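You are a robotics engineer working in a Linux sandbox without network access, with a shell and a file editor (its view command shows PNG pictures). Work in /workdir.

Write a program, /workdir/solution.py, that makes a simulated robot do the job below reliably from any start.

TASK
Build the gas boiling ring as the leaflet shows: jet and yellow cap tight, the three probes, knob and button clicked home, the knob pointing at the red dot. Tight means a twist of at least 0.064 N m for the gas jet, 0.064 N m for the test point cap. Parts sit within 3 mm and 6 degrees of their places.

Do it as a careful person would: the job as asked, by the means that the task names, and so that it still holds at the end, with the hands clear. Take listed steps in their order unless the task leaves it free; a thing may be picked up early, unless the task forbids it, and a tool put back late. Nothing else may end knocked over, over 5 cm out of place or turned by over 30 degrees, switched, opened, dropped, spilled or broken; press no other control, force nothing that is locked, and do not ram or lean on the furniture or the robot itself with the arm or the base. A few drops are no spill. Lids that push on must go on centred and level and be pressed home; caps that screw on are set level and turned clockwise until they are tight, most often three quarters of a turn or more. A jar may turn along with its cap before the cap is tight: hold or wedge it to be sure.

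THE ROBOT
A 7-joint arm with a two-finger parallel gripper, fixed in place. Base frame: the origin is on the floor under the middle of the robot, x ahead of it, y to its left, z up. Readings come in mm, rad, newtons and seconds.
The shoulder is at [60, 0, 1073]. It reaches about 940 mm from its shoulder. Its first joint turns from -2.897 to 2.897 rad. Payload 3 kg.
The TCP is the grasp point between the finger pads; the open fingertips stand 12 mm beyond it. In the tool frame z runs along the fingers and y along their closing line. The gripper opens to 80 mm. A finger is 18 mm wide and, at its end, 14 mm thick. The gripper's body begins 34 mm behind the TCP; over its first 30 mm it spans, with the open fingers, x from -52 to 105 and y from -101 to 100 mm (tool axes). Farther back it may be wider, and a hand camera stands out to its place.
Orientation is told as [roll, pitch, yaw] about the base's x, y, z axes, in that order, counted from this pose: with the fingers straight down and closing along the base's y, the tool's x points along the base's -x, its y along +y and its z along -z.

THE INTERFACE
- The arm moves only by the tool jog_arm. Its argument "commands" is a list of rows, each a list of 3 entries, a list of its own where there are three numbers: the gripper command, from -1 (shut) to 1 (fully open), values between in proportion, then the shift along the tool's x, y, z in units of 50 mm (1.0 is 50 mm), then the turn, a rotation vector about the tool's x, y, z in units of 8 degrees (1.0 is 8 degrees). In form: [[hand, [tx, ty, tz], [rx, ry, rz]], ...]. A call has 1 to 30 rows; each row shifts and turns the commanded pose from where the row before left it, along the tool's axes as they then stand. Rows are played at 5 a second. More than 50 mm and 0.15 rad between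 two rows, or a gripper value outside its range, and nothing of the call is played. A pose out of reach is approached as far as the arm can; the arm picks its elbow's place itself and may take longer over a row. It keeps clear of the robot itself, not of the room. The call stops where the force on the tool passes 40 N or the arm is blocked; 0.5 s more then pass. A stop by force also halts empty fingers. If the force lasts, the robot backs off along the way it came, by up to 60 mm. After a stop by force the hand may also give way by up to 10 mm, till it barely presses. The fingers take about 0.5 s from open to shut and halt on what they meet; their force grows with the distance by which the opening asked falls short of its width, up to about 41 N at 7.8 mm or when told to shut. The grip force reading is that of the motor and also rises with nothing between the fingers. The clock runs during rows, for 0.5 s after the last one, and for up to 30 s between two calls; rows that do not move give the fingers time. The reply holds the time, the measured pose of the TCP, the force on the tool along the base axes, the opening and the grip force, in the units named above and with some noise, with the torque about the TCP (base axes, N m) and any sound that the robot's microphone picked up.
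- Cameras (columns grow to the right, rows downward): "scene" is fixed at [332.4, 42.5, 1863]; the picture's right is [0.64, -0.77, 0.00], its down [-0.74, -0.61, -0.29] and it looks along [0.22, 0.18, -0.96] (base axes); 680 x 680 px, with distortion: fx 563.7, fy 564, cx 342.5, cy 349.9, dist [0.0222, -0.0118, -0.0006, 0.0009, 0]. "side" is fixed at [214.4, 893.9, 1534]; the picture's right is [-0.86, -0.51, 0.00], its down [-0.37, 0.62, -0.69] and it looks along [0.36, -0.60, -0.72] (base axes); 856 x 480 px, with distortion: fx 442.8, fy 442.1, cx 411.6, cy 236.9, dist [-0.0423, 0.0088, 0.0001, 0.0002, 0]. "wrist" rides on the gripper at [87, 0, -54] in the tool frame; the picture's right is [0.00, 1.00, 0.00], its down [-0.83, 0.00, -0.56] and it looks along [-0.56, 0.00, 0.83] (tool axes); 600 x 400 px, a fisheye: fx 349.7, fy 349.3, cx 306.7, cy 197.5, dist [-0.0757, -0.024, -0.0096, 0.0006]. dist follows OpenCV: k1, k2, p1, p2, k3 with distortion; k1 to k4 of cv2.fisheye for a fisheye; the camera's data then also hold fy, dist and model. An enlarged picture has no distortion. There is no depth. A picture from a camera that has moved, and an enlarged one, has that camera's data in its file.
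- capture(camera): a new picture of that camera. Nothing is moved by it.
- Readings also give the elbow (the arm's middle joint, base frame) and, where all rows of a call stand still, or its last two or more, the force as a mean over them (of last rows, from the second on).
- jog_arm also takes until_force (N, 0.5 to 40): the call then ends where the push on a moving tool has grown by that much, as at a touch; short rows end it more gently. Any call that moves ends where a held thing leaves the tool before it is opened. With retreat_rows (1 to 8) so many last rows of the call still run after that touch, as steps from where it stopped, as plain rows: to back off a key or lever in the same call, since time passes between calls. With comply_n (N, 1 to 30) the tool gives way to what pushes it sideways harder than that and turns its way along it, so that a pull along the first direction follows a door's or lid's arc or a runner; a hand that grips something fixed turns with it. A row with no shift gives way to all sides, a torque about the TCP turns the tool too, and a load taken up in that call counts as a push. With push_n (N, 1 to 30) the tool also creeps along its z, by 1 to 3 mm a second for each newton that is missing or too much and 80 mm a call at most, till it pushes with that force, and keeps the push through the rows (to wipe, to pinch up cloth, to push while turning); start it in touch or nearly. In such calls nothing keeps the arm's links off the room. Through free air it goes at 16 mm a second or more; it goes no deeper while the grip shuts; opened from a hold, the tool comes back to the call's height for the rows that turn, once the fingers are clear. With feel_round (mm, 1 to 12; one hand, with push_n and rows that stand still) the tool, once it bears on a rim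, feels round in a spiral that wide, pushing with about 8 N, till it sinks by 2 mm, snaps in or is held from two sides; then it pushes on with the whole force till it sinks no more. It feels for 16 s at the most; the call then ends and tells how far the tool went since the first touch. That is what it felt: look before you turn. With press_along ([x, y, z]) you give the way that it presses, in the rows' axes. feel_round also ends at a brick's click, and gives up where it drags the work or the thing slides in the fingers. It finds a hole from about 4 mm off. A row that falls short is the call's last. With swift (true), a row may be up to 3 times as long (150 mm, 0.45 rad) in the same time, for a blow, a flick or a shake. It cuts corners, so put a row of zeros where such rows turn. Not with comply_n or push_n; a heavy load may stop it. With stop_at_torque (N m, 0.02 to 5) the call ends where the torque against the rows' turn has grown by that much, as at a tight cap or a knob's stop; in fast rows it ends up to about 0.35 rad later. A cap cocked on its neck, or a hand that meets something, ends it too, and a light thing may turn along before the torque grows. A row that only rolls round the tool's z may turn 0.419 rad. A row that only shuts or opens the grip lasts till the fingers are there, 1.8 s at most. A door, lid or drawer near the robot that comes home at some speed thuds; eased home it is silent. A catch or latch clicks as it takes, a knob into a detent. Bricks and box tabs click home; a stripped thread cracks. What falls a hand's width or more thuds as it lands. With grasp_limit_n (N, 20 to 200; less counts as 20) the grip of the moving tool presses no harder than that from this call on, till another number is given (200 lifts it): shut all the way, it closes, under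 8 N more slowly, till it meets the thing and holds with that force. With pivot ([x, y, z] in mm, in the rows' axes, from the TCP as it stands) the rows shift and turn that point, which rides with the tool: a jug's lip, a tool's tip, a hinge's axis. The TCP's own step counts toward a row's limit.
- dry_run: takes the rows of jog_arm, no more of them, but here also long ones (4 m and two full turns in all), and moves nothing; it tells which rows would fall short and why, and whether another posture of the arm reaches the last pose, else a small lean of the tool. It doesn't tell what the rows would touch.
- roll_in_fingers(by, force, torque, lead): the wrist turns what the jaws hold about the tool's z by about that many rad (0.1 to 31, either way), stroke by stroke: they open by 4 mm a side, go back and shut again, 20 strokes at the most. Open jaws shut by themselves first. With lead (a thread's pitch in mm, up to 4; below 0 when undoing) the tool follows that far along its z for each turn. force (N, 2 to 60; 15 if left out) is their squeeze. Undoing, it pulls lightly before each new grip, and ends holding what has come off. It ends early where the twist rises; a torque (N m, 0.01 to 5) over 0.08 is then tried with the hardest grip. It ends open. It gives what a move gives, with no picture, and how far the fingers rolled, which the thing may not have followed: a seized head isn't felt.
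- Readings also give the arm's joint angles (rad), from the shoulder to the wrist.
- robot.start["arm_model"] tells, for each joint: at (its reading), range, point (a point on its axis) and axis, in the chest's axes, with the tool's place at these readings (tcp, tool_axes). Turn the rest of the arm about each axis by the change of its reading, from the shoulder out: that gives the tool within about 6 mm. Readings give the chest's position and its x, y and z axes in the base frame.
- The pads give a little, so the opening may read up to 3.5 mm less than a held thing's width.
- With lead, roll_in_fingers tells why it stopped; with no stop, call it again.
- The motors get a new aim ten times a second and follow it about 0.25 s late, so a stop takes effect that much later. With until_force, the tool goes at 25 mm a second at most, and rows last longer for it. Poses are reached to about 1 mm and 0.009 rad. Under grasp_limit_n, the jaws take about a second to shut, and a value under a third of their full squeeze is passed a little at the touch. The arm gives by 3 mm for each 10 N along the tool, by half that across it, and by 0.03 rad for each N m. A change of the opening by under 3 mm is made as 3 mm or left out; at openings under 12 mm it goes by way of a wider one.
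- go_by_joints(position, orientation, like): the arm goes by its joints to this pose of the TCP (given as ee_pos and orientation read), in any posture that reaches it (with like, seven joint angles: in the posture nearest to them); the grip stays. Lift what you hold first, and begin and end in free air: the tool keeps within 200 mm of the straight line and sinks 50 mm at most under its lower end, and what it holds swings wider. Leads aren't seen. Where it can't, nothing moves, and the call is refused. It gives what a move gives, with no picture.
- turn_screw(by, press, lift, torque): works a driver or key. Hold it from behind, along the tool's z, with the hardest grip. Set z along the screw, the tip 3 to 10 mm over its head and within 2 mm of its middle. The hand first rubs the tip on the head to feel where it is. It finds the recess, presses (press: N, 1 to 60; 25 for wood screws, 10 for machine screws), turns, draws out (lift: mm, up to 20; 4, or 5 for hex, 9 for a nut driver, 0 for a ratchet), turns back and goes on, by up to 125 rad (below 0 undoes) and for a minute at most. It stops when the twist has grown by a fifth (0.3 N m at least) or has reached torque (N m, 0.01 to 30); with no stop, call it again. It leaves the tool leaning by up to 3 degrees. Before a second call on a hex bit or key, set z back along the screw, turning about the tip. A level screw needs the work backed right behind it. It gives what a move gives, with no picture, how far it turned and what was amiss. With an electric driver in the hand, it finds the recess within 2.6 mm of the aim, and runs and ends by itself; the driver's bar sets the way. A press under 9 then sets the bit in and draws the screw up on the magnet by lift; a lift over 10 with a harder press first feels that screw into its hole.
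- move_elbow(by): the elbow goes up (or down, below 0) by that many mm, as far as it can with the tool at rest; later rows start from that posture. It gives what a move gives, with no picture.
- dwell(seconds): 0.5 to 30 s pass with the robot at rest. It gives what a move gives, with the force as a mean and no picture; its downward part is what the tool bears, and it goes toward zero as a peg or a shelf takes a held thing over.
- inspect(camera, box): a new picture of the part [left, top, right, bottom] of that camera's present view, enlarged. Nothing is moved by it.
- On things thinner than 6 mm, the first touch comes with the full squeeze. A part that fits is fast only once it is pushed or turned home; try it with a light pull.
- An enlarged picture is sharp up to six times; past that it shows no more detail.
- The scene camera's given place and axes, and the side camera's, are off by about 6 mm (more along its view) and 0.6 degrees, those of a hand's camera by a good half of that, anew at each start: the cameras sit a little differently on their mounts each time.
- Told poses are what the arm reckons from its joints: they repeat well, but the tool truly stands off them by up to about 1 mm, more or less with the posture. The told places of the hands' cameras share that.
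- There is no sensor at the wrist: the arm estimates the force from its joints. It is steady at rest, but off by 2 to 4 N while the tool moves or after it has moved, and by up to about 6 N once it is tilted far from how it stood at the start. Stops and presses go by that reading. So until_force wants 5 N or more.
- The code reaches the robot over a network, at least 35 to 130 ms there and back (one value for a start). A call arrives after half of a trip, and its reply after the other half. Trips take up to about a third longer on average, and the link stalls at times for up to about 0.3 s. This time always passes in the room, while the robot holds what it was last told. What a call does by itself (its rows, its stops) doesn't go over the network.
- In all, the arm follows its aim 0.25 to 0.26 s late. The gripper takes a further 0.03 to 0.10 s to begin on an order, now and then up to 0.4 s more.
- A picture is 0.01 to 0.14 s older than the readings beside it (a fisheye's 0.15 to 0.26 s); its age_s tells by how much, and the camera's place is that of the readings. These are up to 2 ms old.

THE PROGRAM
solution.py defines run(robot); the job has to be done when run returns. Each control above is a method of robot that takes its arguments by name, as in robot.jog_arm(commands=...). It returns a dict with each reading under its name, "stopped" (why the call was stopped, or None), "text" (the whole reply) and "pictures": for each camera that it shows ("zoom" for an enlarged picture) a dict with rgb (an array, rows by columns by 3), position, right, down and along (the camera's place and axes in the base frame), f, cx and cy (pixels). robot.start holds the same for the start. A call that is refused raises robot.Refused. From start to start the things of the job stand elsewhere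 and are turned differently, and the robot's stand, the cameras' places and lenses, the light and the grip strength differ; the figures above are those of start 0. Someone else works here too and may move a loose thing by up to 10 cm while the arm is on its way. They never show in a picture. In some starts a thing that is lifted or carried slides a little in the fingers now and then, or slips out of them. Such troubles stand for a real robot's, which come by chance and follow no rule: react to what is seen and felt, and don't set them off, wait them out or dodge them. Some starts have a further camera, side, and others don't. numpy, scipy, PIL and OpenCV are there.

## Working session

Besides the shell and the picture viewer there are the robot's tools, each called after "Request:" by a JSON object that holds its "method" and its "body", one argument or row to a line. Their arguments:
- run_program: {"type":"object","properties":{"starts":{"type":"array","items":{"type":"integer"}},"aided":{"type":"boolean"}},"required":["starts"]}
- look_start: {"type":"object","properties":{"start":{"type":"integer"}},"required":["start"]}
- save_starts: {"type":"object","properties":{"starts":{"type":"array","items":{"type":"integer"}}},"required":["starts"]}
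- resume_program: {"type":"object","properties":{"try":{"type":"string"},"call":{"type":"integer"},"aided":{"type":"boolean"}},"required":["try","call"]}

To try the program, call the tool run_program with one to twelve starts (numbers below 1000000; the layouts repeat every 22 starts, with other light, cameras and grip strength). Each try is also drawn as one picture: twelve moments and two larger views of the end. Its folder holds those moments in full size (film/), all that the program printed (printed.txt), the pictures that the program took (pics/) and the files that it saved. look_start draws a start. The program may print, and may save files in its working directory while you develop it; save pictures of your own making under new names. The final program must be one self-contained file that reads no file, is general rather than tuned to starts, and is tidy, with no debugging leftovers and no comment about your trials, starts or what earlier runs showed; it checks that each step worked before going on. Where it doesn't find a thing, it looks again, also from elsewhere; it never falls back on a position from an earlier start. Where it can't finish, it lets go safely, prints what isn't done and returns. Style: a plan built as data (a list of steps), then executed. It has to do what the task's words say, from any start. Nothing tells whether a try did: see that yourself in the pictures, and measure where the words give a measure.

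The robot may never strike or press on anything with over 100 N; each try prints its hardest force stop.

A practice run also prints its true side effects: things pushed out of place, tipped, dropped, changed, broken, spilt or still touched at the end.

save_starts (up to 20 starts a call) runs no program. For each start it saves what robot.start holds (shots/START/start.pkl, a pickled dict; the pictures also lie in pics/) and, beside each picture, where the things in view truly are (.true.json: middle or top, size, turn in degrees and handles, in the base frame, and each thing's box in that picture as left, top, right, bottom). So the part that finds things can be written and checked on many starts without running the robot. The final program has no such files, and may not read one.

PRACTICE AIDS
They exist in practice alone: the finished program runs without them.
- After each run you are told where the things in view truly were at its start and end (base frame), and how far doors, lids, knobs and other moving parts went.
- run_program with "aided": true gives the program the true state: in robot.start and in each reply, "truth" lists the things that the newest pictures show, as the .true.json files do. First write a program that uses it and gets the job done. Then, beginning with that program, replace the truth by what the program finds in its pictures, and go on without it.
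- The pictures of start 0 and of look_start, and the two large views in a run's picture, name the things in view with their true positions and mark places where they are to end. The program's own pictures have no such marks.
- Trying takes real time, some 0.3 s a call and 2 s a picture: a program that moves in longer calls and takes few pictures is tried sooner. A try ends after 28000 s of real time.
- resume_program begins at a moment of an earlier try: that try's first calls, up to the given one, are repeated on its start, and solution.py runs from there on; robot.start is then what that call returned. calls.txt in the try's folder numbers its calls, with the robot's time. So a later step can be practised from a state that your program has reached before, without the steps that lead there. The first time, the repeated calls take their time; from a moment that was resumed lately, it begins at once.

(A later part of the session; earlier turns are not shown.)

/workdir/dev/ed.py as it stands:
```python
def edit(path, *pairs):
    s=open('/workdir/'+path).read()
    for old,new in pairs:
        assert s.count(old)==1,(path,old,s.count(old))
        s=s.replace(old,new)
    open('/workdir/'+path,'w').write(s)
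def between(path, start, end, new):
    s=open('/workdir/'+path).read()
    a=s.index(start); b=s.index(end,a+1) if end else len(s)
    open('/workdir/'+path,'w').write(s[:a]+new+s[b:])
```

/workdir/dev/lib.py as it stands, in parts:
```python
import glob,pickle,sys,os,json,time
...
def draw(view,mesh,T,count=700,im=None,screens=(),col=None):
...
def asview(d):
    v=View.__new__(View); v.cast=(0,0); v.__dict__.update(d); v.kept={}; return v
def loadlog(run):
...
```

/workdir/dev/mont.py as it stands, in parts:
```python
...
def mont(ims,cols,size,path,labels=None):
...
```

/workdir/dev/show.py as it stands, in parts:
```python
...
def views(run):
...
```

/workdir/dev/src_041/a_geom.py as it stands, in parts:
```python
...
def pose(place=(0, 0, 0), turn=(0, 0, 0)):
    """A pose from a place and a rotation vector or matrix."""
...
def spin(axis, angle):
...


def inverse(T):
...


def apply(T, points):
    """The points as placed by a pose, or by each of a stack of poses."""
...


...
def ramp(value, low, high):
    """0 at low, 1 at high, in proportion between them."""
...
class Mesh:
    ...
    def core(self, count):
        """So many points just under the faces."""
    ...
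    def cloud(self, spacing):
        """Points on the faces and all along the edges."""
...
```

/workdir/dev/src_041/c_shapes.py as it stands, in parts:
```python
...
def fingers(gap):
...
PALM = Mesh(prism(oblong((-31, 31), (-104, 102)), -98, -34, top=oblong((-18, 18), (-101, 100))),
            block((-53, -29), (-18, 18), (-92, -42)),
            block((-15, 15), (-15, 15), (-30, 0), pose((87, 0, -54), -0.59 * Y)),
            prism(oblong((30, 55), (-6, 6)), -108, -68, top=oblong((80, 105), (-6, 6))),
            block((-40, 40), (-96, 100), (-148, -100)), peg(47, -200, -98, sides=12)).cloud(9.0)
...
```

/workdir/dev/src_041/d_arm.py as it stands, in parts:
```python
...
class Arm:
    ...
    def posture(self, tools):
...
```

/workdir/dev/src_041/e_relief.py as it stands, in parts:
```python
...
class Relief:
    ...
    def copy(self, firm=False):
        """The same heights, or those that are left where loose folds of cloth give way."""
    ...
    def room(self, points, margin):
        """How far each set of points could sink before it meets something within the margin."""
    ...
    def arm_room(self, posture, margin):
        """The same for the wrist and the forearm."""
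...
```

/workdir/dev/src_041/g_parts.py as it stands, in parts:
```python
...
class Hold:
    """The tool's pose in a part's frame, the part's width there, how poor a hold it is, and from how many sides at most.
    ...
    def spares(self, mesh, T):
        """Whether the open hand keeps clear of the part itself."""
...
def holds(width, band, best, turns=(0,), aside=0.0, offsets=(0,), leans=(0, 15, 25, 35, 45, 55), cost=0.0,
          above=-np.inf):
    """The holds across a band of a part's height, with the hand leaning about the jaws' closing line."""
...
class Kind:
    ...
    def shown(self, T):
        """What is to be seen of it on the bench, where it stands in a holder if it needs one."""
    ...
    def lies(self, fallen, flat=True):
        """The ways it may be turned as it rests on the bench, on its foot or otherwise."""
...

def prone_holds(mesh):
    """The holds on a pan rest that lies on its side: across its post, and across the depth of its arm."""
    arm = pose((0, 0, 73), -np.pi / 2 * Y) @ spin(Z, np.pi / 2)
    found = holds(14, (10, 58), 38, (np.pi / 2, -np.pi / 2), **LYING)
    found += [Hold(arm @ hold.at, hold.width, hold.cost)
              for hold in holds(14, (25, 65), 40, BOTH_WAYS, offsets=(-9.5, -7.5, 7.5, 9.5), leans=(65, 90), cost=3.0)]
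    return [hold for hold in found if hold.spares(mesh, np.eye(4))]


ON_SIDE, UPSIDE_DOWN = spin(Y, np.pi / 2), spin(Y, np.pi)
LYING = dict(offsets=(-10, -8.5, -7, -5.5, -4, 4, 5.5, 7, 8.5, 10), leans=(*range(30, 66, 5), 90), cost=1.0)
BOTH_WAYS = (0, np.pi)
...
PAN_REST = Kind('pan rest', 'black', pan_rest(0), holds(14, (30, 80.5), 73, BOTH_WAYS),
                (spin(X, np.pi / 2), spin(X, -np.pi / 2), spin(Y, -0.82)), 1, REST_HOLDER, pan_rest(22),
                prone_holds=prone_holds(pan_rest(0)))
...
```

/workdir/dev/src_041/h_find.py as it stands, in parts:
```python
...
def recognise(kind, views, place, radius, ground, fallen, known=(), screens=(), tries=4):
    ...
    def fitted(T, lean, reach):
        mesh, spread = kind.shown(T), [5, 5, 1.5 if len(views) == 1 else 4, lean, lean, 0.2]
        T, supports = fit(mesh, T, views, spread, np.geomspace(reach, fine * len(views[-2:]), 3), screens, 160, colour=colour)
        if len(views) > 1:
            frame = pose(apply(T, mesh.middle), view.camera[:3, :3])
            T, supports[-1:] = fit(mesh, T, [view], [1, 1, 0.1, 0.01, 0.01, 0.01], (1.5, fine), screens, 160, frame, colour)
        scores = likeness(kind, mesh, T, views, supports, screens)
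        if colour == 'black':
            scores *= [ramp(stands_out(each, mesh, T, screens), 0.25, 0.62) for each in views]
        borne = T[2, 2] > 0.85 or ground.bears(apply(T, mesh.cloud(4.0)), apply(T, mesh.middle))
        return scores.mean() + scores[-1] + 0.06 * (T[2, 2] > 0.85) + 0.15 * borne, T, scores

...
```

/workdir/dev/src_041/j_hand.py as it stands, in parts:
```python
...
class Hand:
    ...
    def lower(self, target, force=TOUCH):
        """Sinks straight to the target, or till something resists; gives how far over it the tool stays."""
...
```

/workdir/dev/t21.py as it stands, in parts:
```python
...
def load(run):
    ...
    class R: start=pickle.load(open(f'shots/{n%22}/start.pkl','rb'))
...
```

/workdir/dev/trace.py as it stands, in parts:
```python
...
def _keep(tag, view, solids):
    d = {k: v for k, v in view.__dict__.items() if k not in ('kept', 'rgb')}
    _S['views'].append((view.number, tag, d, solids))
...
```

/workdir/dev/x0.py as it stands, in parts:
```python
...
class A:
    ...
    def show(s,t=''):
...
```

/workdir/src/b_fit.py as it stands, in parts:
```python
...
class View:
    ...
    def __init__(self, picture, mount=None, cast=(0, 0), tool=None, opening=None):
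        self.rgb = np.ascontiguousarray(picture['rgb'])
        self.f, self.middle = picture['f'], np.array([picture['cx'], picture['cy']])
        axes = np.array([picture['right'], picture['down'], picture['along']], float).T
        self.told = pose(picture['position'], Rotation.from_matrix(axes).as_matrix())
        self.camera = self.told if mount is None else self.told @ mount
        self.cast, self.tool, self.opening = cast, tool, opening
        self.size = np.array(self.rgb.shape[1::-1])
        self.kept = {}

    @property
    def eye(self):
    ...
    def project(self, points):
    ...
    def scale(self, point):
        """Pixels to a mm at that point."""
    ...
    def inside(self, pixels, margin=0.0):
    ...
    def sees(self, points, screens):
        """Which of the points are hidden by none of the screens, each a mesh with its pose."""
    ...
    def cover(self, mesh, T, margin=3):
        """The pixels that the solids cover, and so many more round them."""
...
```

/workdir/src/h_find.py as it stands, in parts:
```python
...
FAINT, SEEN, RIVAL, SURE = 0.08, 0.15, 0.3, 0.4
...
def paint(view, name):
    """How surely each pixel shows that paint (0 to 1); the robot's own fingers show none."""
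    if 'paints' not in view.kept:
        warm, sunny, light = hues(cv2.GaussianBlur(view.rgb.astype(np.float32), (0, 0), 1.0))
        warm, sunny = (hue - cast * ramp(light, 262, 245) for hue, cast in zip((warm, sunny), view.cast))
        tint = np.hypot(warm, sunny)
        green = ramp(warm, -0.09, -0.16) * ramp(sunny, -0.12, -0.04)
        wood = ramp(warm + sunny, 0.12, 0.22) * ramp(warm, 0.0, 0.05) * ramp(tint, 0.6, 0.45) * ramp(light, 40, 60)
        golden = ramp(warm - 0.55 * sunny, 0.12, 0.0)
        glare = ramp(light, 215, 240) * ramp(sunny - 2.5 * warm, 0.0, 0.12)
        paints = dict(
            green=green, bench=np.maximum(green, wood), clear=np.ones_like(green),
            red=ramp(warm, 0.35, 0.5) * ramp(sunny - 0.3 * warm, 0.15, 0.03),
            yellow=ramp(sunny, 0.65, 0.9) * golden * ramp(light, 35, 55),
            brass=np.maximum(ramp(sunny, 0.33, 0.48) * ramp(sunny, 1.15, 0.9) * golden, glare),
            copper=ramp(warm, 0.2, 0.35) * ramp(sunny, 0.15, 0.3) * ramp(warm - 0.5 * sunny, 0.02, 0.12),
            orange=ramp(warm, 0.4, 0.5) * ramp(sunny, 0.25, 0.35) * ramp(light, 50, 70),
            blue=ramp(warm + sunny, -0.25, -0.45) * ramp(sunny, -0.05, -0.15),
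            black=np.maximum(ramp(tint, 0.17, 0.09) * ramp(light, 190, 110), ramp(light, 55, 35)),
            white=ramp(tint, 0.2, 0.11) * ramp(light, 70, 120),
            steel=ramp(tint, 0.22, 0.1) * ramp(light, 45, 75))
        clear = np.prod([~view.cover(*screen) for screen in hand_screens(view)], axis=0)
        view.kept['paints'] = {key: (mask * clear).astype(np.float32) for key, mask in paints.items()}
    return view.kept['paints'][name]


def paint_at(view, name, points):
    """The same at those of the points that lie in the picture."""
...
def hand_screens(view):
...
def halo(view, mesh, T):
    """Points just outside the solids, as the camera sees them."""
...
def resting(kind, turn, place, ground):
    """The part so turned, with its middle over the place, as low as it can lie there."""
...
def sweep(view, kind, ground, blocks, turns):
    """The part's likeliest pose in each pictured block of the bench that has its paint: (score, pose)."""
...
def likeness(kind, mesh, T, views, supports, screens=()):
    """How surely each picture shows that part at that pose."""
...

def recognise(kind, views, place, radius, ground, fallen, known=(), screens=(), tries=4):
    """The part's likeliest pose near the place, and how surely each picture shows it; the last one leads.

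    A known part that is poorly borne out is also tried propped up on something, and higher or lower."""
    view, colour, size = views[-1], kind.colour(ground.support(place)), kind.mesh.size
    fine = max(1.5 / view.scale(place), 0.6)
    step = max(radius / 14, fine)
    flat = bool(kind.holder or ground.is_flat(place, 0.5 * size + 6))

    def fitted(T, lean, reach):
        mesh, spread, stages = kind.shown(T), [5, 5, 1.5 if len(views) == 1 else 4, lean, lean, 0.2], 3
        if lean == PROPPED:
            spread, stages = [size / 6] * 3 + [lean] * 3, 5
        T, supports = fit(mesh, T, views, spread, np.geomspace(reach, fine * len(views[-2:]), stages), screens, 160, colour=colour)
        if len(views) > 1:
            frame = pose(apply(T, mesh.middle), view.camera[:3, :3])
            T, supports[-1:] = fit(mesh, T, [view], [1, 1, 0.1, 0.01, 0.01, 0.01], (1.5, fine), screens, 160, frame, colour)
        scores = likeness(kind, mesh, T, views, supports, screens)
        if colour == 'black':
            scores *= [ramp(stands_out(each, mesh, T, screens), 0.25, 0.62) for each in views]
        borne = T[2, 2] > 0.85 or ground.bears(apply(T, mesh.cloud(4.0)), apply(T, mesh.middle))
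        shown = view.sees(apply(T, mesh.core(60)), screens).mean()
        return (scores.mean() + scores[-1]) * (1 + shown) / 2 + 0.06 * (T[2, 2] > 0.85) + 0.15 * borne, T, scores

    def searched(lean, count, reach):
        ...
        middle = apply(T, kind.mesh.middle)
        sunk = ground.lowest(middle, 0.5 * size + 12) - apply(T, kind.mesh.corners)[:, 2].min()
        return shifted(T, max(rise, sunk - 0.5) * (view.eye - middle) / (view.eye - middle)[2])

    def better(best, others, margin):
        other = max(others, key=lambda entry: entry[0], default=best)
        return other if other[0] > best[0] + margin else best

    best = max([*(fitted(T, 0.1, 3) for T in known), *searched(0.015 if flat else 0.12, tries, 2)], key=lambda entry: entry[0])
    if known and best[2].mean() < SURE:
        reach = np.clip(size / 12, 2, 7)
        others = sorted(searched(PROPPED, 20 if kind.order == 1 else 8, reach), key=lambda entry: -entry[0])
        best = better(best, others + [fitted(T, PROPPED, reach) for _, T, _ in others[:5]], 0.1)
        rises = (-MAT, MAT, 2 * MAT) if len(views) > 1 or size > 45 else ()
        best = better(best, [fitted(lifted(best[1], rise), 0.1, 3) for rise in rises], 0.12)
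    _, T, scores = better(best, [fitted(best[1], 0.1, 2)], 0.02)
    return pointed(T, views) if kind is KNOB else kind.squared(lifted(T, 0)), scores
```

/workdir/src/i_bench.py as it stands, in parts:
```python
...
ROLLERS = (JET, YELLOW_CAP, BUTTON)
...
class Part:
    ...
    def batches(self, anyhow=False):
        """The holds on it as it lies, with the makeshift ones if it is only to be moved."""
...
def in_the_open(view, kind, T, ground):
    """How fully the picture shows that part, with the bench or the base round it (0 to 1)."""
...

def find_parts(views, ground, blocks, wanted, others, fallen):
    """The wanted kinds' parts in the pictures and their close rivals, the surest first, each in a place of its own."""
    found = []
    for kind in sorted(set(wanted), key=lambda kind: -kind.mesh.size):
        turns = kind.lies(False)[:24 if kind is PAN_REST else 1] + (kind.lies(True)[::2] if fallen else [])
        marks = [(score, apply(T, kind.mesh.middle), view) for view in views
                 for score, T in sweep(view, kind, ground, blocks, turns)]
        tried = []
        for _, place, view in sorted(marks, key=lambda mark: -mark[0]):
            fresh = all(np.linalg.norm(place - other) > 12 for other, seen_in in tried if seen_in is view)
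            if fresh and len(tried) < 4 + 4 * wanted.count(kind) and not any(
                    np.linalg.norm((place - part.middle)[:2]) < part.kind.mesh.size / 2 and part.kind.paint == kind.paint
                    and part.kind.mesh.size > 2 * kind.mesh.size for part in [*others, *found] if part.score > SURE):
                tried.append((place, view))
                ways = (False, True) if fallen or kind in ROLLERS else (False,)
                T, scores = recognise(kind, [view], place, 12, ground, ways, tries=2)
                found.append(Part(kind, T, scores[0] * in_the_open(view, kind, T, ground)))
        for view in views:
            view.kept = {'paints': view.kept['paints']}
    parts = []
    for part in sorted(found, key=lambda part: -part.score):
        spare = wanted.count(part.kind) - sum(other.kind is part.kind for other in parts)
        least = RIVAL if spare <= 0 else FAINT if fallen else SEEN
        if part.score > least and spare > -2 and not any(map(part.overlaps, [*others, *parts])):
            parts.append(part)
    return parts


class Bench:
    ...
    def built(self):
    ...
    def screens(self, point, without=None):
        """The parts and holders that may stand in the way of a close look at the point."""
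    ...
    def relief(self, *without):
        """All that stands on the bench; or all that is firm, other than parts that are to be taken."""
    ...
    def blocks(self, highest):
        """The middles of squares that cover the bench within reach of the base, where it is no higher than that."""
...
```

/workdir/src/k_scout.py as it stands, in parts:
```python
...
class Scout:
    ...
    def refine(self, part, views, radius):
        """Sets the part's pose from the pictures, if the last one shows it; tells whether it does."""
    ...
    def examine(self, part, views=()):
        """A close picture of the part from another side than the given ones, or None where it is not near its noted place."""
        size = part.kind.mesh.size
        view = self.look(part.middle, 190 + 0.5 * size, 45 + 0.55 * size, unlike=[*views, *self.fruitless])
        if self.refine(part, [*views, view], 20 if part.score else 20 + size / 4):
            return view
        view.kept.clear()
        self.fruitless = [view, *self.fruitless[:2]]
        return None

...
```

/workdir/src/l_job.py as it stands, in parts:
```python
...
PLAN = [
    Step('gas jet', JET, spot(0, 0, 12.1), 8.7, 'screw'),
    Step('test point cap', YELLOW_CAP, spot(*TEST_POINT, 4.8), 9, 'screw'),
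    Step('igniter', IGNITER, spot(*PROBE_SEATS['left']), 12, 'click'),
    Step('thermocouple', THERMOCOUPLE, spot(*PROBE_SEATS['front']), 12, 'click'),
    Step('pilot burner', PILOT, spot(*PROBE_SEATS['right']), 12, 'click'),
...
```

View /workdir/runs/042_start21/film.png

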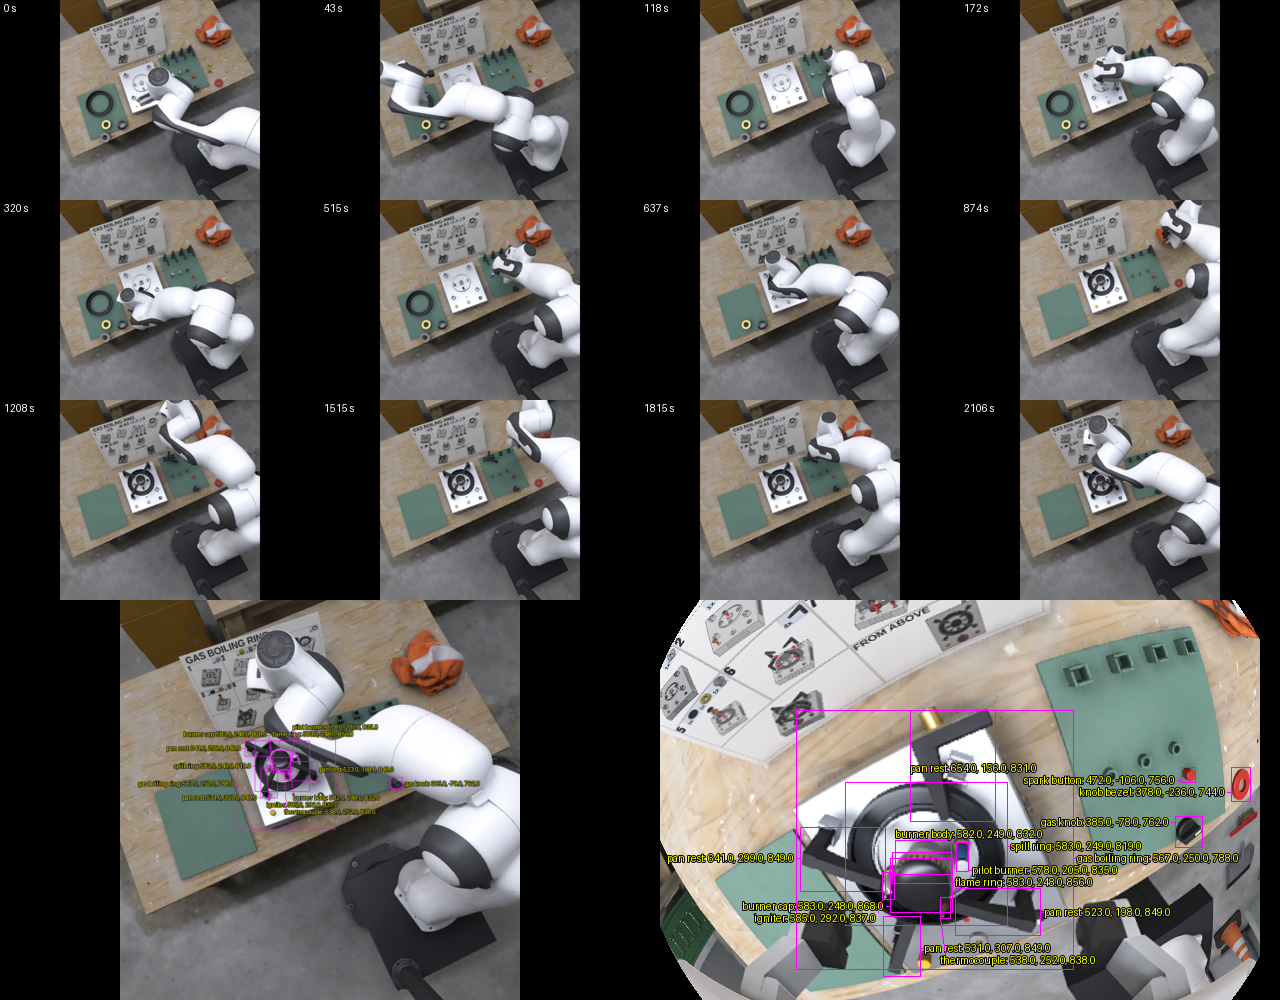

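```bash
cd /workdir && cat > dev/t35.py <<'EOF'
from t21 import *
import show
run='runs/042_start21'; F=load(run); b=F.bench; k=PAN_REST
b.fitted={s:s.seat for s in PLAN[:12]}
V=[(n,v) for n,tag,v,s in show.views(run) if tag=='tile' and n<190]
tp=np.array([680,-28,760.])
V=[(n,v) for n,v in V if v.inside(v.project(tp),30)]
ims=[]
for n,v in V:
    turns=k.lies(False)[:24]+k.lies(True)[::2]
    t0=time.time()
    marks=sorted([(s,apply(T,k.mesh.middle)) for s,T in sweep(v,k,b.ground,b.blocks(90),turns)],key=lambda m:-m[0])
    r=[(i,round(float(s),2)) for i,(s,p) in enumerate(marks) if np.linalg.norm((p-tp)[:2])<20]
    out=''
    if r:
        pl=marks[r[0][0]][1]
        T,sc=recognise(k,[v],pl,12,b.ground,(False,True),tries=2); out=f'{sc[0]:.2f} open {in_the_open(v,k,T,b.ground):.2f}'
        t1=time.time(); T,sc=recognise(k,[v],pl,12,b.ground,(True,),[T],tries=2); out+=f' thorough {sc[0]:.2f} open {in_the_open(v,k,T,b.ground):.2f} {T[:3,2]} {time.time()-t1:.0f}s'
    print(n,f'scale {v.scale(tp):.1f}',len(marks),[round(float(s),2) for s,p in marks[:3]],r[:2],out,flush=True)
    px=v.project(tp).astype(int); ims.append(cv2.getRectSubPix(v.rgb,(240,240),tuple(map(float,px))))
mont(ims,7,240,'v/a.png',[str(n) for n,v in V])
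EOF
python dev/t35.py
```

```text
22 scale 0.8 96 [0.53, 0.48, 0.42] [(17, 0.34)] 0.05 open 0.97 thorough 0.46 open 0.97 [0.64 0.72 0.27] 2s
24 scale 0.7 76 [0.54, 0.51, 0.5] [(14, 0.32)] 0.00 open 0.97 thorough 0.36 open 0.97 [0.64 0.72 0.27] 2s
26 scale 0.8 47 [0.35, 0.34, 0.31] [] 
34 scale 0.8 60 [0.4, 0.4, 0.34] [(2, 0.34)] 0.06 open 0.97 thorough 0.44 open 0.97 [0.64 0.73 0.25] 2s
36 scale 0.8 66 [0.32, 0.3, 0.28] [(1, 0.3)] 0.00 open 0.96 thorough 0.37 open 0.97 [0.64 0.72 0.27] 2s
46 scale 1.1 82 [0.39, 0.39, 0.38] [(14, 0.34)] 0.00 open 0.97 thorough 0.39 open 0.97 [0.62 0.72 0.3 ] 3s
48 scale 0.9 88 [0.57, 0.54, 0.46] [(9, 0.38)] 0.34 open 0.97 thorough 0.37 open 0.97 [0.61 0.79 0.09] 2s
51 scale 0.7 67 [0.39, 0.35, 0.31] [] 
61 scale 0.8 98 [0.54, 0.49, 0.41] [(24, 0.33)] 0.04 open 0.97 thorough 0.45 open 0.97 [0.64 0.72 0.26] 3s
63 scale 0.7 74 [0.53, 0.52, 0.5] [(16, 0.31)] 0.00 open 0.97 thorough 0.36 open 0.97 [0.64 0.72 0.27] 2s
65 scale 0.8 51 [0.35, 0.33, 0.29] [] 
76 scale 0.9 49 [0.36, 0.32, 0.3] [(1, 0.32), (7, 0.23)] 0.05 open 0.97 thorough 0.48 open 0.97 [0.63 0.72 0.27] 2s
78 scale 0.8 60 [0.44, 0.4, 0.4] [] 
90 scale 1.1 80 [0.39, 0.38, 0.38] [(13, 0.34)] 0.00 open 0.97 thorough 0.38 open 0.97 [0.62 0.72 0.3 ] 3s
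93 scale 0.9 88 [0.56, 0.53, 0.51] [(9, 0.38)] 0.16 open 0.97 thorough 0.50 open 0.97 [0.6  0.79 0.08] 2s
96 scale 0.7 63 [0.4, 0.35, 0.31] [] 
107 scale 0.8 95 [0.54, 0.47, 0.41] [(18, 0.34)] 0.07 open 0.97 thorough 0.45 open 0.97 [0.64 0.72 0.26] 2s
109 scale 0.7 77 [0.53, 0.53, 0.5] [] 
111 scale 0.8 52 [0.34, 0.33, 0.3] [] 
119 scale 0.8 56 [0.4, 0.4, 0.33] [(2, 0.33), (6, 0.24)] 0.05 open 0.97 thorough 0.44 open 0.97 [0.64 0.73 0.25] 2s
121 scale 0.8 65 [0.32, 0.3, 0.29] [(1, 0.3)] 0.00 open 0.96 thorough 0.30 open 0.97 [0.67 0.71 0.22] 2s
133 scale 1.1 83 [0.39, 0.39, 0.38] [(13, 0.34)] 0.00 open 0.97 thorough 0.37 open 0.97 [0.63 0.72 0.3 ] 3s
135 scale 0.9 90 [0.57, 0.54, 0.49] [(9, 0.38)] 0.18 open 0.97 thorough 0.47 open 0.97 [0.6  0.8  0.07] 2s
138 scale 0.7 67 [0.38, 0.34, 0.29] [] 
153 scale 0.8 96 [0.56, 0.47, 0.42] [(18, 0.34)] 0.04 open 0.97 thorough 0.47 open 0.97 [0.64 0.72 0.27] 2s
156 scale 0.7 74 [0.51, 0.51, 0.49] [] 
158 scale 0.8 52 [0.34, 0.33, 0.28] [] 
166 scale 0.8 60 [0.4, 0.39, 0.34] [(2, 0.34), (6, 0.24)] 0.05 open 0.97 thorough 0.43 open 0.97 [0.64 0.73 0.25] 2s
168 scale 0.8 68 [0.33, 0.32, 0.29] [(2, 0.29)] 0.00 open 0.96 thorough 0.30 open 0.97 [0.64 0.72 0.28] 2s
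179 scale 1.1 81 [0.38, 0.38, 0.38] [(7, 0.35)] 0.00 open 0.97 thorough 0.38 open 0.97 [0.62 0.72 0.3 ] 3s
181 scale 0.9 88 [0.56, 0.55, 0.48] [(7, 0.38)] 0.02 open 0.97 thorough 0.48 open 0.97 [0.61 0.78 0.13] 2s
184 scale 0.7 65 [0.38, 0.34, 0.29] [] 
```

```bash
cd /workdir && cat > dev/t36.py <<'EOF'
from t21 import *
import show
run='runs/042_start21'; F=load(run); b=F.bench; k=PAN_REST; h=F.hand
b.fitted={s:s.seat for s in PLAN[:13] if s.name!='pan rest 1'}
T=[s for n,tag,v,s in show.views(run) if n==264][0][0][1]
print(len(b.leaflet),[(inverse(b.base)@L)[:3,3] for L in b.leaflet]); print(inverse(b.base)@T)
p=Part(k,T,1); b.loose.append(p); R=b.relief(p)
for batch in p.batches(True):
    tools=np.array([hd.tools(T) for hd in batch]); ok=(tools[:,2,2]<-0.3)&(np.abs(tools[:,2,1])<0.5)
    if not ok.any(): continue
    tools=tools[ok]; P=h.arm.posture(tools); op=batch[0].opening
    fr=R.room(apply(tools,fingers(round(op)).cloud(3.0)),2); pr=R.room(apply(tools,PALM),4)-1.5; ar=R.arm_room(P,2)
    i=np.argmax(np.minimum(np.minimum(fr,pr),ar))
    print(len(tools),f'op {op:.0f} cost {batch[0].cost:.1f} fingers {fr.max():.1f} palm {pr.max():.1f} arm {ar.max():.0f} reach {np.isfinite(P.strain).sum()} best {fr[i]:.1f} {pr[i]:.1f} {ar[i]:.0f}',(inverse(T)@tools[i])[:3,3])
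print(R.room(apply(T,k.mesh.cloud(4.0)),0))
EOF
python dev/t36.py; python dev/show.py runs/042_start21 192,208,226,256,264,278 3 450; cp v/a.png v/b.png
```

```text
1 [array([ 42.41, 211.12, -73.29])]
[[  0.04  -0.02  -1.   127.39]
 [  0.94  -0.34   0.04 108.42]
 [ -0.34  -0.94   0.     7.53]
 [  0.     0.     0.     1.  ]]
24 op 30 cost 5.1 fingers -12.4 palm 1.2 arm 29 reach 12 best -12.4 -7.1 4 [  0.  -10.   39.5]
24 op 30 cost 5.7 fingers -13.2 palm 5.3 arm 40 reach 12 best -13.2 -7.1 4 [  0.  -10.   42.5]
24 op 30 cost 5.9 fingers -11.8 palm 6.7 arm 41 reach 13 best -11.8 -0.4 19 [  0.  -10.   36.5]
24 op 30 cost 6.2 fingers -12.8 palm 10.8 arm 50 reach 11 best -12.8 5.4 33 [  0. -10.  38.]
24 op 30 cost 6.4 fingers -13.5 palm 13.9 arm 51 reach 12 best -13.5 5.4 33 [  0.  -10.   39.5]
24 op 30 cost 6.6 fingers -11.9 palm 15.3 arm 52 reach 12 best -11.9 5.4 33 [  0. -10.  35.]
24 op 30 cost 6.8 fingers -14.1 palm 16.7 arm 53 reach 12 best -14.1 9.5 43 [ 0.  -8.5 35. ]
24 op 30 cost 7.0 fingers -13.3 palm 19.4 arm 60 reach 12 best -13.3 9.5 43 [-0.  -8.5 32. ]
24 op 30 cost 7.1 fingers -12.7 palm 19.4 arm 60 reach 12 best -12.7 10.9 45 [  0. -10.  35.]
24 op 30 cost 7.3 fingers -12.4 palm 20.8 arm 61 reach 13 best -12.6 9.5 43 [-0.  -8.5 29. ]
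24 op 30 cost 7.4 fingers -11.9 palm 20.9 arm 61 reach 11 best -11.9 10.9 45 [  0.  -10.   33.5]
24 op 30 cost 7.5 fingers -11.1 palm 22.3 arm 63 reach 12 best -11.1 10.9 45 [  0.  -10.   30.5]
24 op 30 cost 7.7 fingers -11.0 palm 22.3 arm 63 reach 12 best -11.1 10.9 45 [  0. -10.  29.]
24 op 30 cost 7.8 fingers -12.6 palm 23.4 arm 89 reach 13 best -12.6 19.6 56 [  0. -10.  35.]
24 op 30 cost 7.9 fingers -11.8 palm 23.7 arm 89 reach 11 best -11.8 19.6 56 [  0.  -10.   33.5]
24 op 30 cost 8.1 fingers -11.8 palm 24.9 arm 90 reach 12 best -11.8 19.5 56 [  0. -10.  32.]
24 op 30 cost 8.2 fingers -13.9 palm 24.9 arm 90 reach 12 best -13.9 23.6 64 [-0.  -8.5 33.5]
24 op 30 cost 8.4 fingers -11.0 palm 26.3 arm 92 reach 12 best -11.0 -7.7 55 [  0. -10.  29.]
24 op 30 cost 8.5 fingers -13.3 palm 26.3 arm 92 reach 12 best -13.3 25.1 65 [  0.  -10.   36.5]
24 op 30 cost 8.6 fingers -13.0 palm 27.7 arm 92 reach 12 best -13.0 20.9 64 [-0.  -8.5 30.5]
24 op 30 cost 8.7 fingers -12.5 palm 27.7 arm 93 reach 13 best -12.5 25.1 65 [  0.  -10.   33.5]
24 op 30 cost 8.9 fingers -11.6 palm 27.7 arm 93 reach 12 best -11.6 22.3 65 [  0. -10.  32.]
25 op 30 cost 9.0 fingers -11.6 palm 29.1 arm 94 reach 12 best -11.6 3.7 65 [  0.  -10.   30.5]
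24 op 30 cost 9.3 fingers -11.3 palm 30.5 arm 94 reach 12 best -11.3 24.9 94 [  0.  -10.   30.5]
24 op 30 cost 9.7 fingers -8.0 palm 30.5 arm 94 reach 18 best -11.3 12.7 94 [  0.  -10.   30.5]
25 op 30 cost 10.9 fingers -6.1 palm -7.7 arm 81 reach 25 best -12.1 -7.7 75 [-32.5  -7.5  73. ]
25 op 30 cost 11.5 fingers -4.5 palm 30.4 arm 143 reach 25 best -10.2 -5.8 77 [-32.5  -9.5  73. ]
24 op 30 cost 13.0 fingers -17.5 palm 31.8 arm 145 reach 24 best -17.5 31.8 145 [ 0. -7. 38.]
24 op 30 cost 13.2 fingers -16.7 palm 31.8 arm 149 reach 24 best -16.7 27.8 145 [ 0.  -7.  36.5]
24 op 30 cost 13.4 fingers -15.1 palm 33.2 arm 151 reach 24 best -15.1 28.3 151 [ 0.  -7.  33.5]
24 op 30 cost 13.6 fingers -13.8 palm 34.6 arm 152 reach 24 best -13.8 34.6 147 [  0. -10.  38.]
24 op 30 cost 13.7 fingers -12.9 palm 35.0 arm 154 reach 24 best -12.9 30.9 152 [-0.  -8.5 32. ]
24 op 30 cost 13.9 fingers -10.6 palm 34.6 arm 154 reach 24 best -10.6 32.0 154 [  0. -10.  29.]
24 op 30 cost 14.4 fingers -7.8 palm 34.8 arm 154 reach 24 best -7.8 33.5 130 [-41.5  -9.5  73. ]
24 op 30 cost 15.7 fingers -6.3 palm 35.1 arm 131 reach 24 best -6.3 35.1 131 [-46.   -9.5  73. ]
9 op 30 cost 16.1 fingers -5.3 palm 33.8 arm 131 reach 9 best -5.3 31.8 131 [-49.   -9.5  73. ]
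18 op 30 cost 9.2 fingers -18.5 palm 42.3 arm 150 reach 18 best -18.5 42.1 150 [-2.8  -7.6  19.26]
21 op 36 cost 11.7 fingers 5.2 palm 44.4 arm 154 reach 16 best 5.2 23.4 97 [-3.18 -8.63 24.21]
12 op 36 cost 11.7 fingers 5.2 palm 45.4 arm 154 reach 12 best 5.2 23.4 97 [-3.18 -8.63 24.21]
9 op 36 cost 11.7 fingers -20.8 palm 26.7 arm 154 reach 9 best -20.8 23.4 92 [-3.18 -8.63 36.3 ]
12 op 44 cost 13.9 fingers 5.2 palm 44.9 arm 156 reach 12 best 5.2 23.4 97 [-3.18 -8.63 24.21]
12 op 44 cost 13.9 fingers 5.2 palm 45.4 arm 156 reach 12 best 5.2 23.4 97 [-3.18 -8.63 24.21]
12 op 57 cost 15.3 fingers 5.2 palm 44.9 arm 157 reach 12 best 5.2 15.2 92 [-3.18 -8.63 36.3 ]
12 op 57 cost 15.3 fingers 5.2 palm 45.8 arm 157 reach 12 best 5.2 23.4 92 [-3.18 -8.63 36.3 ]
8 op 80 cost 16.4 fingers 22.9 palm 46.5 arm 158 reach 8 best 22.9 46.5 151 [-0.27 -8.32 22.69]
-12.409470797316999
```

View /workdir/v/b.png

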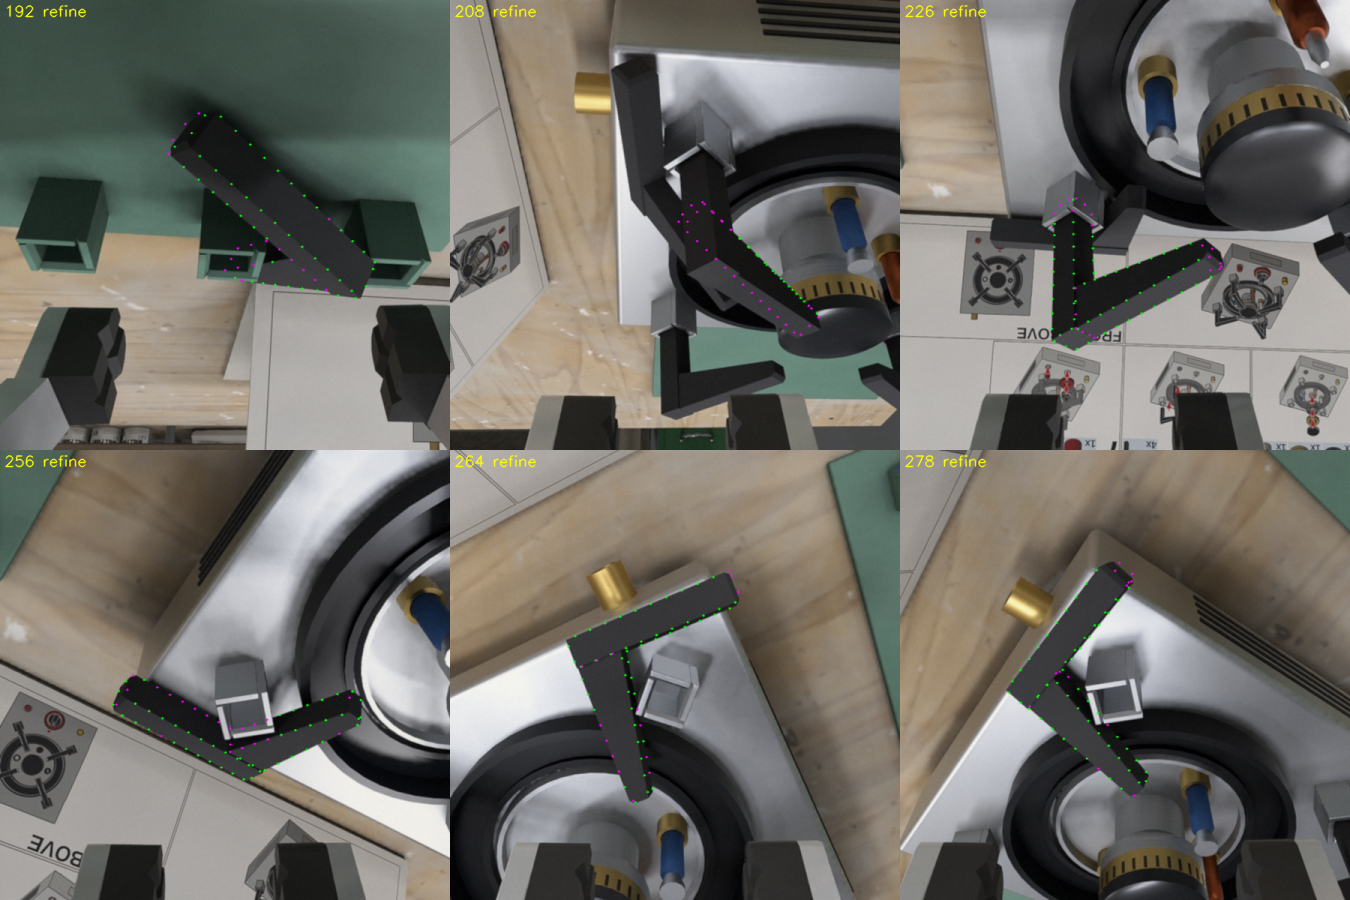

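```bash
cd /workdir && cat > /tmp/e.py <<'EOF'
import sys; sys.path.insert(0,'dev')
from ed import *
edit('src/h_find.py',
("known=(), screens=(), tries=4):","known=(), screens=(), keen=True):"),
("    A known part that is poorly borne out is also tried propped up on something, and higher or lower.","    A keen search also tries a part that is poorly borne out propped up on something, and higher or lower."),
("""        scores = likeness(kind, mesh, T, views, supports, screens)
        if colour == 'black':
""","""        scores = likeness(kind, mesh, T, views, supports, screens)
        scores *= [ramp(each.sees(apply(T, mesh.core(60)), screens).mean(), 0.2, 0.8) for each in views]
        if colour == 'black':
"""),
("""        shown = view.sees(apply(T, mesh.core(60)), screens).mean()
        return (scores.mean() + scores[-1]) * (1 + shown) / 2 + 0.06""","""        return scores.mean() + scores[-1] + 0.06"""),
("*searched(0.015 if flat else 0.12, tries, 2)], key","*searched(0.015 if flat else 0.12, 2 + 2 * keen, 2)], key"),
("    if known and best[2].mean() < SURE:","    if keen and best[2].mean() < SURE:"),
("""    \"\"\"How surely each pixel shows that paint (0 to 1); the robot's own fingers show none.\"\"\"""","""    \"\"\"How surely each pixel shows that paint (0 to 1); the robot's own fingers and known things show none.\"\"\""""),
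("for screen in hand_screens(view)], axis=0)","for screen in [*hand_screens(view), *view.known]], axis=0)"))
edit('src/b_fit.py',("        self.kept = {}\n","        self.known, self.kept = [], {}\n"))
between('src/i_bench.py','def find_parts(','    parts = []\n','''def find_parts(views, ground, blocks, wanted, others, fallen):
    """The wanted kinds' parts in the pictures and their close rivals, the surest first, each in a place of its own."""
    found = []
    for kind in sorted(set(wanted), key=lambda kind: -kind.mesh.size):
        for view in views:
            view.known = [(part.kind.mesh, part.pose) for part in others if part.kind.paint == kind.paint]
            view.kept.clear()
        turns = kind.lies(False)[:24 if kind is PAN_REST else 1] + (kind.lies(True)[::2] if fallen else [])
        marks = [(score * (0.3 + in_the_open(view, kind, T, ground)), apply(T, kind.mesh.middle), view) for view in views
                 for score, T in sweep(view, kind, ground, blocks, turns)]
        tried = []
        for _, place, view in sorted(marks, key=lambda mark: -mark[0]):
            fresh = all(np.linalg.norm(place - other) > 12 for other, seen_in in tried if seen_in is view)
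            if fresh and len(tried) < 4 + 4 * wanted.count(kind) and not any(
                    np.linalg.norm((place - part.middle)[:2]) < part.kind.mesh.size / 2 and part.kind.paint == kind.paint
                    and part.kind.mesh.size > 2 * kind.mesh.size for part in found if part.score > SURE):
                tried.append((place, view))
                ways = (False, True) if fallen or kind in ROLLERS else (False,)
                T, scores = recognise(kind, [view], place, 12, ground, ways, screens=view.known, keen=fallen)
                found.append(Part(kind, T, scores[0] * in_the_open(view, kind, T, ground)))
''')
between('src/g_parts.py','def prone_holds(','ON_SIDE, UPSIDE','''def prone_holds(mesh):
    """The holds on a pan rest that lies on its side: across its post, and across the depth of its arm."""
    arm, across = pose((0, 0, 73), -np.pi / 2 * Y) @ spin(Z, np.pi / 2), (np.pi / 2, -np.pi / 2)
    flat = dict(offsets=(-9.5, -7.5, 7.5, 9.5), leans=(65, 90), cost=3.0)
    found = holds(14, (10, 58), 38, across, **LYING) + holds(14, (0, 58), 18, across, **flat)
    found += [Hold(arm @ hold.at, hold.width - (best > 50), hold.cost + (best > 50))
              for best in (40, 58) for hold in holds(14, (25, 72), best, BOTH_WAYS, **flat)]
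    return [hold for hold in found if hold.spares(mesh, np.eye(4))]


''')
edit('src/g_parts.py',("hold.width - (best > 50), hold.cost + (best > 50)","hold.width, hold.cost + best / 40 - 1"))
EOF
python /tmp/e.py; sed -i "s/v.cast=(0,0); v.__dict__/v.cast=(0,0); v.known=[]; v.__dict__/" dev/lib.py; sed -i "s/if k not in ('kept', 'rgb')}/if k not in ('kept', 'rgb', 'known')}/" dev/trace.py
cat > dev/t37.py <<'EOF'
from t21 import *
import show
run='runs/042_start21'; F=load(run); b=F.bench; k=PAN_REST
b.fitted={s:s.seat for s in PLAN[:12]}
print(PAN_REST.least,len(PAN_REST.prone_holds))
b.loose=[p for p in b.loose if p.kind is not k]
A=show.views(run)
V=[(n,v) for n,tag,v,s in A if tag=='tile' and 26<n<112]
for i in range(0,15,5):
    t0=time.time()
    P=find_parts([v for n,v in V[i:i+5]],b.ground,b.blocks(90),[k],b.loose+b.built(),True)
    print(V[i][0],f'{time.time()-t0:.0f}s',[(round(p.score,2),p.middle,p.pose[:3,2]) for p in P],flush=True)
for n,tag,v,s in A:
    if n==208:
        p=Part(k,resting(k,np.eye(4),np.array([640,195,800.]),b.ground))
        T,sc=recognise(k,[v],p.middle,40,b.ground,(False,True),[p.pose],b.screens(p.middle,p)); print(sc,apply(T,k.mesh.middle),T[:3,2])
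EOF
python dev/t37.py; python dev/t36.py | awk '$7>0.6'
```

```text
9.739999999999998 2154
29 67s [(np.float64(0.43), array([682.12, -28.8 , 753.27]), array([0.64, 0.73, 0.25]))]
42 69s [(np.float64(0.47), array([682.36, -38.05, 775.75]), array([0.6 , 0.79, 0.08]))]
56 68s [(np.float64(0.31), array([577.58, 854.98, 790.74]), array([-0.28,  0.06,  0.96]))]
[0.06] [659.82 232.58 864.64] [ 0.15 -0.25  0.96]
24 op 30 cost 11.4 fingers 1.0 palm 21.4 arm 93 reach 20 best -0.7 21.4 93 [ 0.  -9.5 22.5]
25 op 30 cost 11.6 fingers 8.1 palm 22.2 arm 93 reach 22 best -1.0 21.3 93 [ 0.  -9.5 10.5]
24 op 30 cost 11.7 fingers 10.0 palm 12.2 arm 93 reach 23 best -1.3 12.2 93 [ 0.  -9.5  9. ]
24 op 30 cost 16.0 fingers 4.0 palm 37.8 arm 153 reach 24 best 0.3 37.8 153 [ 0.  -9.5 12. ]
24 op 30 cost 16.2 fingers 6.9 palm 37.8 arm 153 reach 24 best 0.3 37.8 153 [ 0.  -9.5 10.5]
21 op 30 cost 16.4 fingers 9.3 palm 33.3 arm 137 reach 21 best -3.7 33.3 133 [-53.5  -9.5  73. ]
21 op 36 cost 11.7 fingers 5.2 palm 44.4 arm 154 reach 16 best 5.2 23.4 97 [-3.18 -8.63 24.21]
12 op 36 cost 11.7 fingers 5.2 palm 45.4 arm 154 reach 12 best 5.2 23.4 97 [-3.18 -8.63 24.21]
12 op 44 cost 13.9 fingers 5.2 palm 44.9 arm 156 reach 12 best 5.2 23.4 97 [-3.18 -8.63 24.21]
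12 op 44 cost 13.9 fingers 5.2 palm 45.4 arm 156 reach 12 best 5.2 23.4 97 [-3.18 -8.63 24.21]
12 op 57 cost 15.3 fingers 5.2 palm 44.9 arm 157 reach 12 best 5.2 15.2 92 [-3.18 -8.63 36.3 ]
12 op 57 cost 15.3 fingers 5.2 palm 45.8 arm 157 reach 12 best 5.2 23.4 92 [-3.18 -8.63 36.3 ]
8 op 80 cost 16.4 fingers 22.9 palm 46.5 arm 158 reach 8 best 22.9 46.5 151 [-0.27 -8.32 22.69]
```

```bash
cd /workdir && cat > /tmp/e.py <<'EOF'
import sys; sys.path.insert(0,'dev')
from ed import *
edit('src/h_find.py',
("for screen in [*hand_screens(view), *view.known]], axis=0)","for screen in hand_screens(view)], axis=0)"),
("the robot's own fingers and known things show none","the robot's own fingers show none, nor do parts that are known"),
("""        view.kept['paints'] = {key""","""        for part in view.known:
            paints[part.kind.paint] = paints[part.kind.paint] * ~view.cover(part.kind.mesh, part.pose)
        view.kept['paints'] = {key"""))
edit('src/i_bench.py',
("""    found = []
    for kind in sorted(set(wanted), key=lambda kind: -kind.mesh.size):
        for view in views:
            view.known = [(part.kind.mesh, part.pose) for part in others if part.kind.paint == kind.paint]
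            view.kept.clear()
""","""    found = []
    for view in views:
        view.known = others
    for kind in sorted(set(wanted), key=lambda kind: -kind.mesh.size):
        screens = [(part.kind.mesh, part.pose) for part in others if part.kind.paint == kind.paint]
"""),
("screens=view.known, keen=fallen)\n                found.append(Part(kind, T, scores[0] * in_the_open(view, kind, T, ground)))\n",
"""screens=screens, keen=fallen)
                found.append(Part(kind, T, scores[0] * in_the_open(view, kind, T, ground)))
        for view in views:
            view.kept = {'paints': view.kept['paints']}
"""))
edit('src/g_parts.py',("for best in (40, 58)","for best in (34, 52)"),("hold.cost + best / 40 - 1","hold.cost + abs(hold.at[2, 3] - 40) / 20"))
edit('src/k_scout.py',
("""        if self.refine(part, [*views, view], 20 if part.score else 20 + size / 4):
""","""        if not part.score:
            view.known = [other for other in self.bench.loose + self.bench.built() if other is not part]
        if self.refine(part, [*views, view], 20 if part.score else 20 + size / 4):
"""),
("""        \"\"\"A close picture of the part from another side than the given ones, or None where it is not near its noted place.\"\"\"""",
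"""        \"\"\"A close picture of the part from another side than the given ones, or None where it is not near its noted place.

        The place of a part with no score is a mere guess.\"\"\""""))
EOF
python /tmp/e.py; sed -i 's/p=Part(k,resting(k,np.eye(4),np.array(\[640,195,800.\]),b.ground))/p=Part(k,resting(k,np.eye(4),np.array([640,195,800.]),b.ground)); v.known=b.built()/; s/range(0,15,5)/range(10,25,5)/' dev/t37.py; python dev/t37.py; sed -n '/def collect/,/def survey/p' src/k_scout.py
```

```text
9.739999999999998 2082
56 65s [(np.float64(0.31), array([577.58, 854.98, 790.74]), array([-0.28,  0.06,  0.96]))]
71 68s [(np.float64(0.17), array([651.62,   6.77, 757.9 ]), array([0.44, 0.63, 0.64]))]
86 66s [(np.float64(0.48), array([681.87, -37.47, 774.37]), array([0.6 , 0.79, 0.08]))]
[0.1] [678.47 151.26 837.75] [-0.15  0.4   0.9 ]
    def collect(self, views, fallen):
        """Notes the missing parts that the pictures show; a doubtful or contested one gets a closer look."""
        bench, wanted = self.bench, self.missing()
        parts = find_parts(views, bench.ground, bench.blocks(90 if fallen else 30), wanted, bench.loose + bench.built(), fallen)
        parts = [part for part in parts if bench.admits(part, FAINT)]
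        bench.loose += parts
        contested = {kind for kind in wanted if sum(part.kind is kind for part in parts) > wanted.count(kind)}
        for part in parts:
            if (part.score < SURE or part.kind in contested) and not self.examine(part):
                part.score = 0
        for part in sorted(parts, key=lambda part: -part.score):
            if not part.score or part.kind not in wanted:
                bench.loose.remove(part)
                continue
            wanted.remove(part.kind)
            bench.note_holder(part)

    def survey(self, fallen):
```

```bash
cd /workdir && cat > dev/t35.py <<'EOF'
from t21 import *
import show
run='runs/042_start21'; F=load(run); b=F.bench; k=PAN_REST
b.fitted={s:s.seat for s in PLAN[:12]}; b.loose=[p for p in b.loose if p.kind is not k]
V=[(n,v) for n,tag,v,s in show.views(run) if tag=='tile' and 50<n<82]
tp=np.array([680,-28,760.]); ims=[]
for n,v in V:
    v.known=b.built()+b.loose
    turns=k.lies(False)[:24]+k.lies(True)[::2]
    t0=time.time(); paint(v,'black'); t1=time.time()
    S=sweep(v,k,b.ground,b.blocks(90),turns); t2=time.time()
    marks=sorted([(s*(0.3+in_the_open(v,k,T,b.ground)),T,1-paint_at(v,'black',halo(v,k.mesh,T)).sum()/24) for s,T in S],key=lambda m:-m[0])
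    r=[(i,round(float(s),2),round(float(h),2)) for i,(s,T,h) in enumerate(marks) if np.linalg.norm((apply(T,k.mesh.middle)-tp)[:2])<20]
    print(n,f'{t1-t0:.1f} {t2-t1:.1f} {time.time()-t2:.1f}',len(marks),[(round(float(s),2),round(float(h),2),int(T[2,2]>0.9)) for s,T,h in marks[:5]],r[:2],flush=True)
    im=v.rgb.copy()
    for s,T,h in marks[:5]: im=draw(v,k.shown(T),T,60,im,col=(255,0,255))
    ims.append(im)
mont(ims,4,440,'v/a.png',[str(n) for n,v in V])
EOF
python dev/t35.py
```

```text
51 0.1 7.0 0.1 67 [(0.44, 0.42, 1), (0.4, 0.0, 1), (0.39, 0.47, 1), (0.35, 0.62, 0), (0.32, 0.51, 1)] []
56 0.1 4.0 0.0 37 [(0.55, 0.45, 1), (0.54, 0.42, 1), (0.52, 0.54, 1), (0.48, 0.56, 1), (0.36, 0.58, 1)] []
58 0.1 7.2 0.1 64 [(0.6, 0.43, 1), (0.57, 0.39, 1), (0.51, 0.63, 1), (0.46, 0.36, 1), (0.44, 0.32, 1)] []
61 0.1 9.6 0.1 93 [(0.44, 0.7, 1), (0.43, 0.46, 1), (0.43, 0.7, 0), (0.42, 0.71, 0), (0.41, 0.69, 1)] [(3, 0.42, 0.71)]
63 0.1 7.3 0.1 71 [(0.67, 0.47, 1), (0.66, 0.46, 1), (0.64, 0.52, 1), (0.61, 0.49, 0), (0.6, 0.47, 1)] [(13, 0.4, 0.74)]
65 0.1 5.3 0.0 49 [(0.44, 0.34, 1), (0.39, 0.0, 1), (0.37, 0.38, 1), (0.35, 0.14, 1), (0.31, 0.65, 1)] []
71 0.1 6.5 0.1 63 [(0.42, 0.61, 1), (0.36, 0.57, 0), (0.34, 0.67, 1), (0.34, 0.6, 1), (0.34, 0.6, 1)] []
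73 0.1 5.0 0.0 48 [(0.43, 0.37, 1), (0.42, 0.39, 1), (0.33, 0.68, 1), (0.33, 0.33, 1), (0.28, 0.73, 1)] []
76 0.1 5.0 0.0 46 [(0.46, 0.69, 0), (0.4, 0.75, 0), (0.36, 0.62, 1), (0.35, 0.47, 1), (0.35, 0.6, 1)] [(1, 0.4, 0.75), (7, 0.29, 0.77)]
78 0.1 6.6 0.1 59 [(0.5, 0.26, 0), (0.47, 0.2, 0), (0.42, 0.2, 1), (0.42, 0.2, 0), (0.42, 0.18, 1)] []
80 0.1 11.3 0.1 104 [(0.53, 0.7, 1), (0.48, 0.55, 1), (0.45, 0.55, 1), (0.43, 0.62, 1), (0.4, 0.52, 1)] []
```

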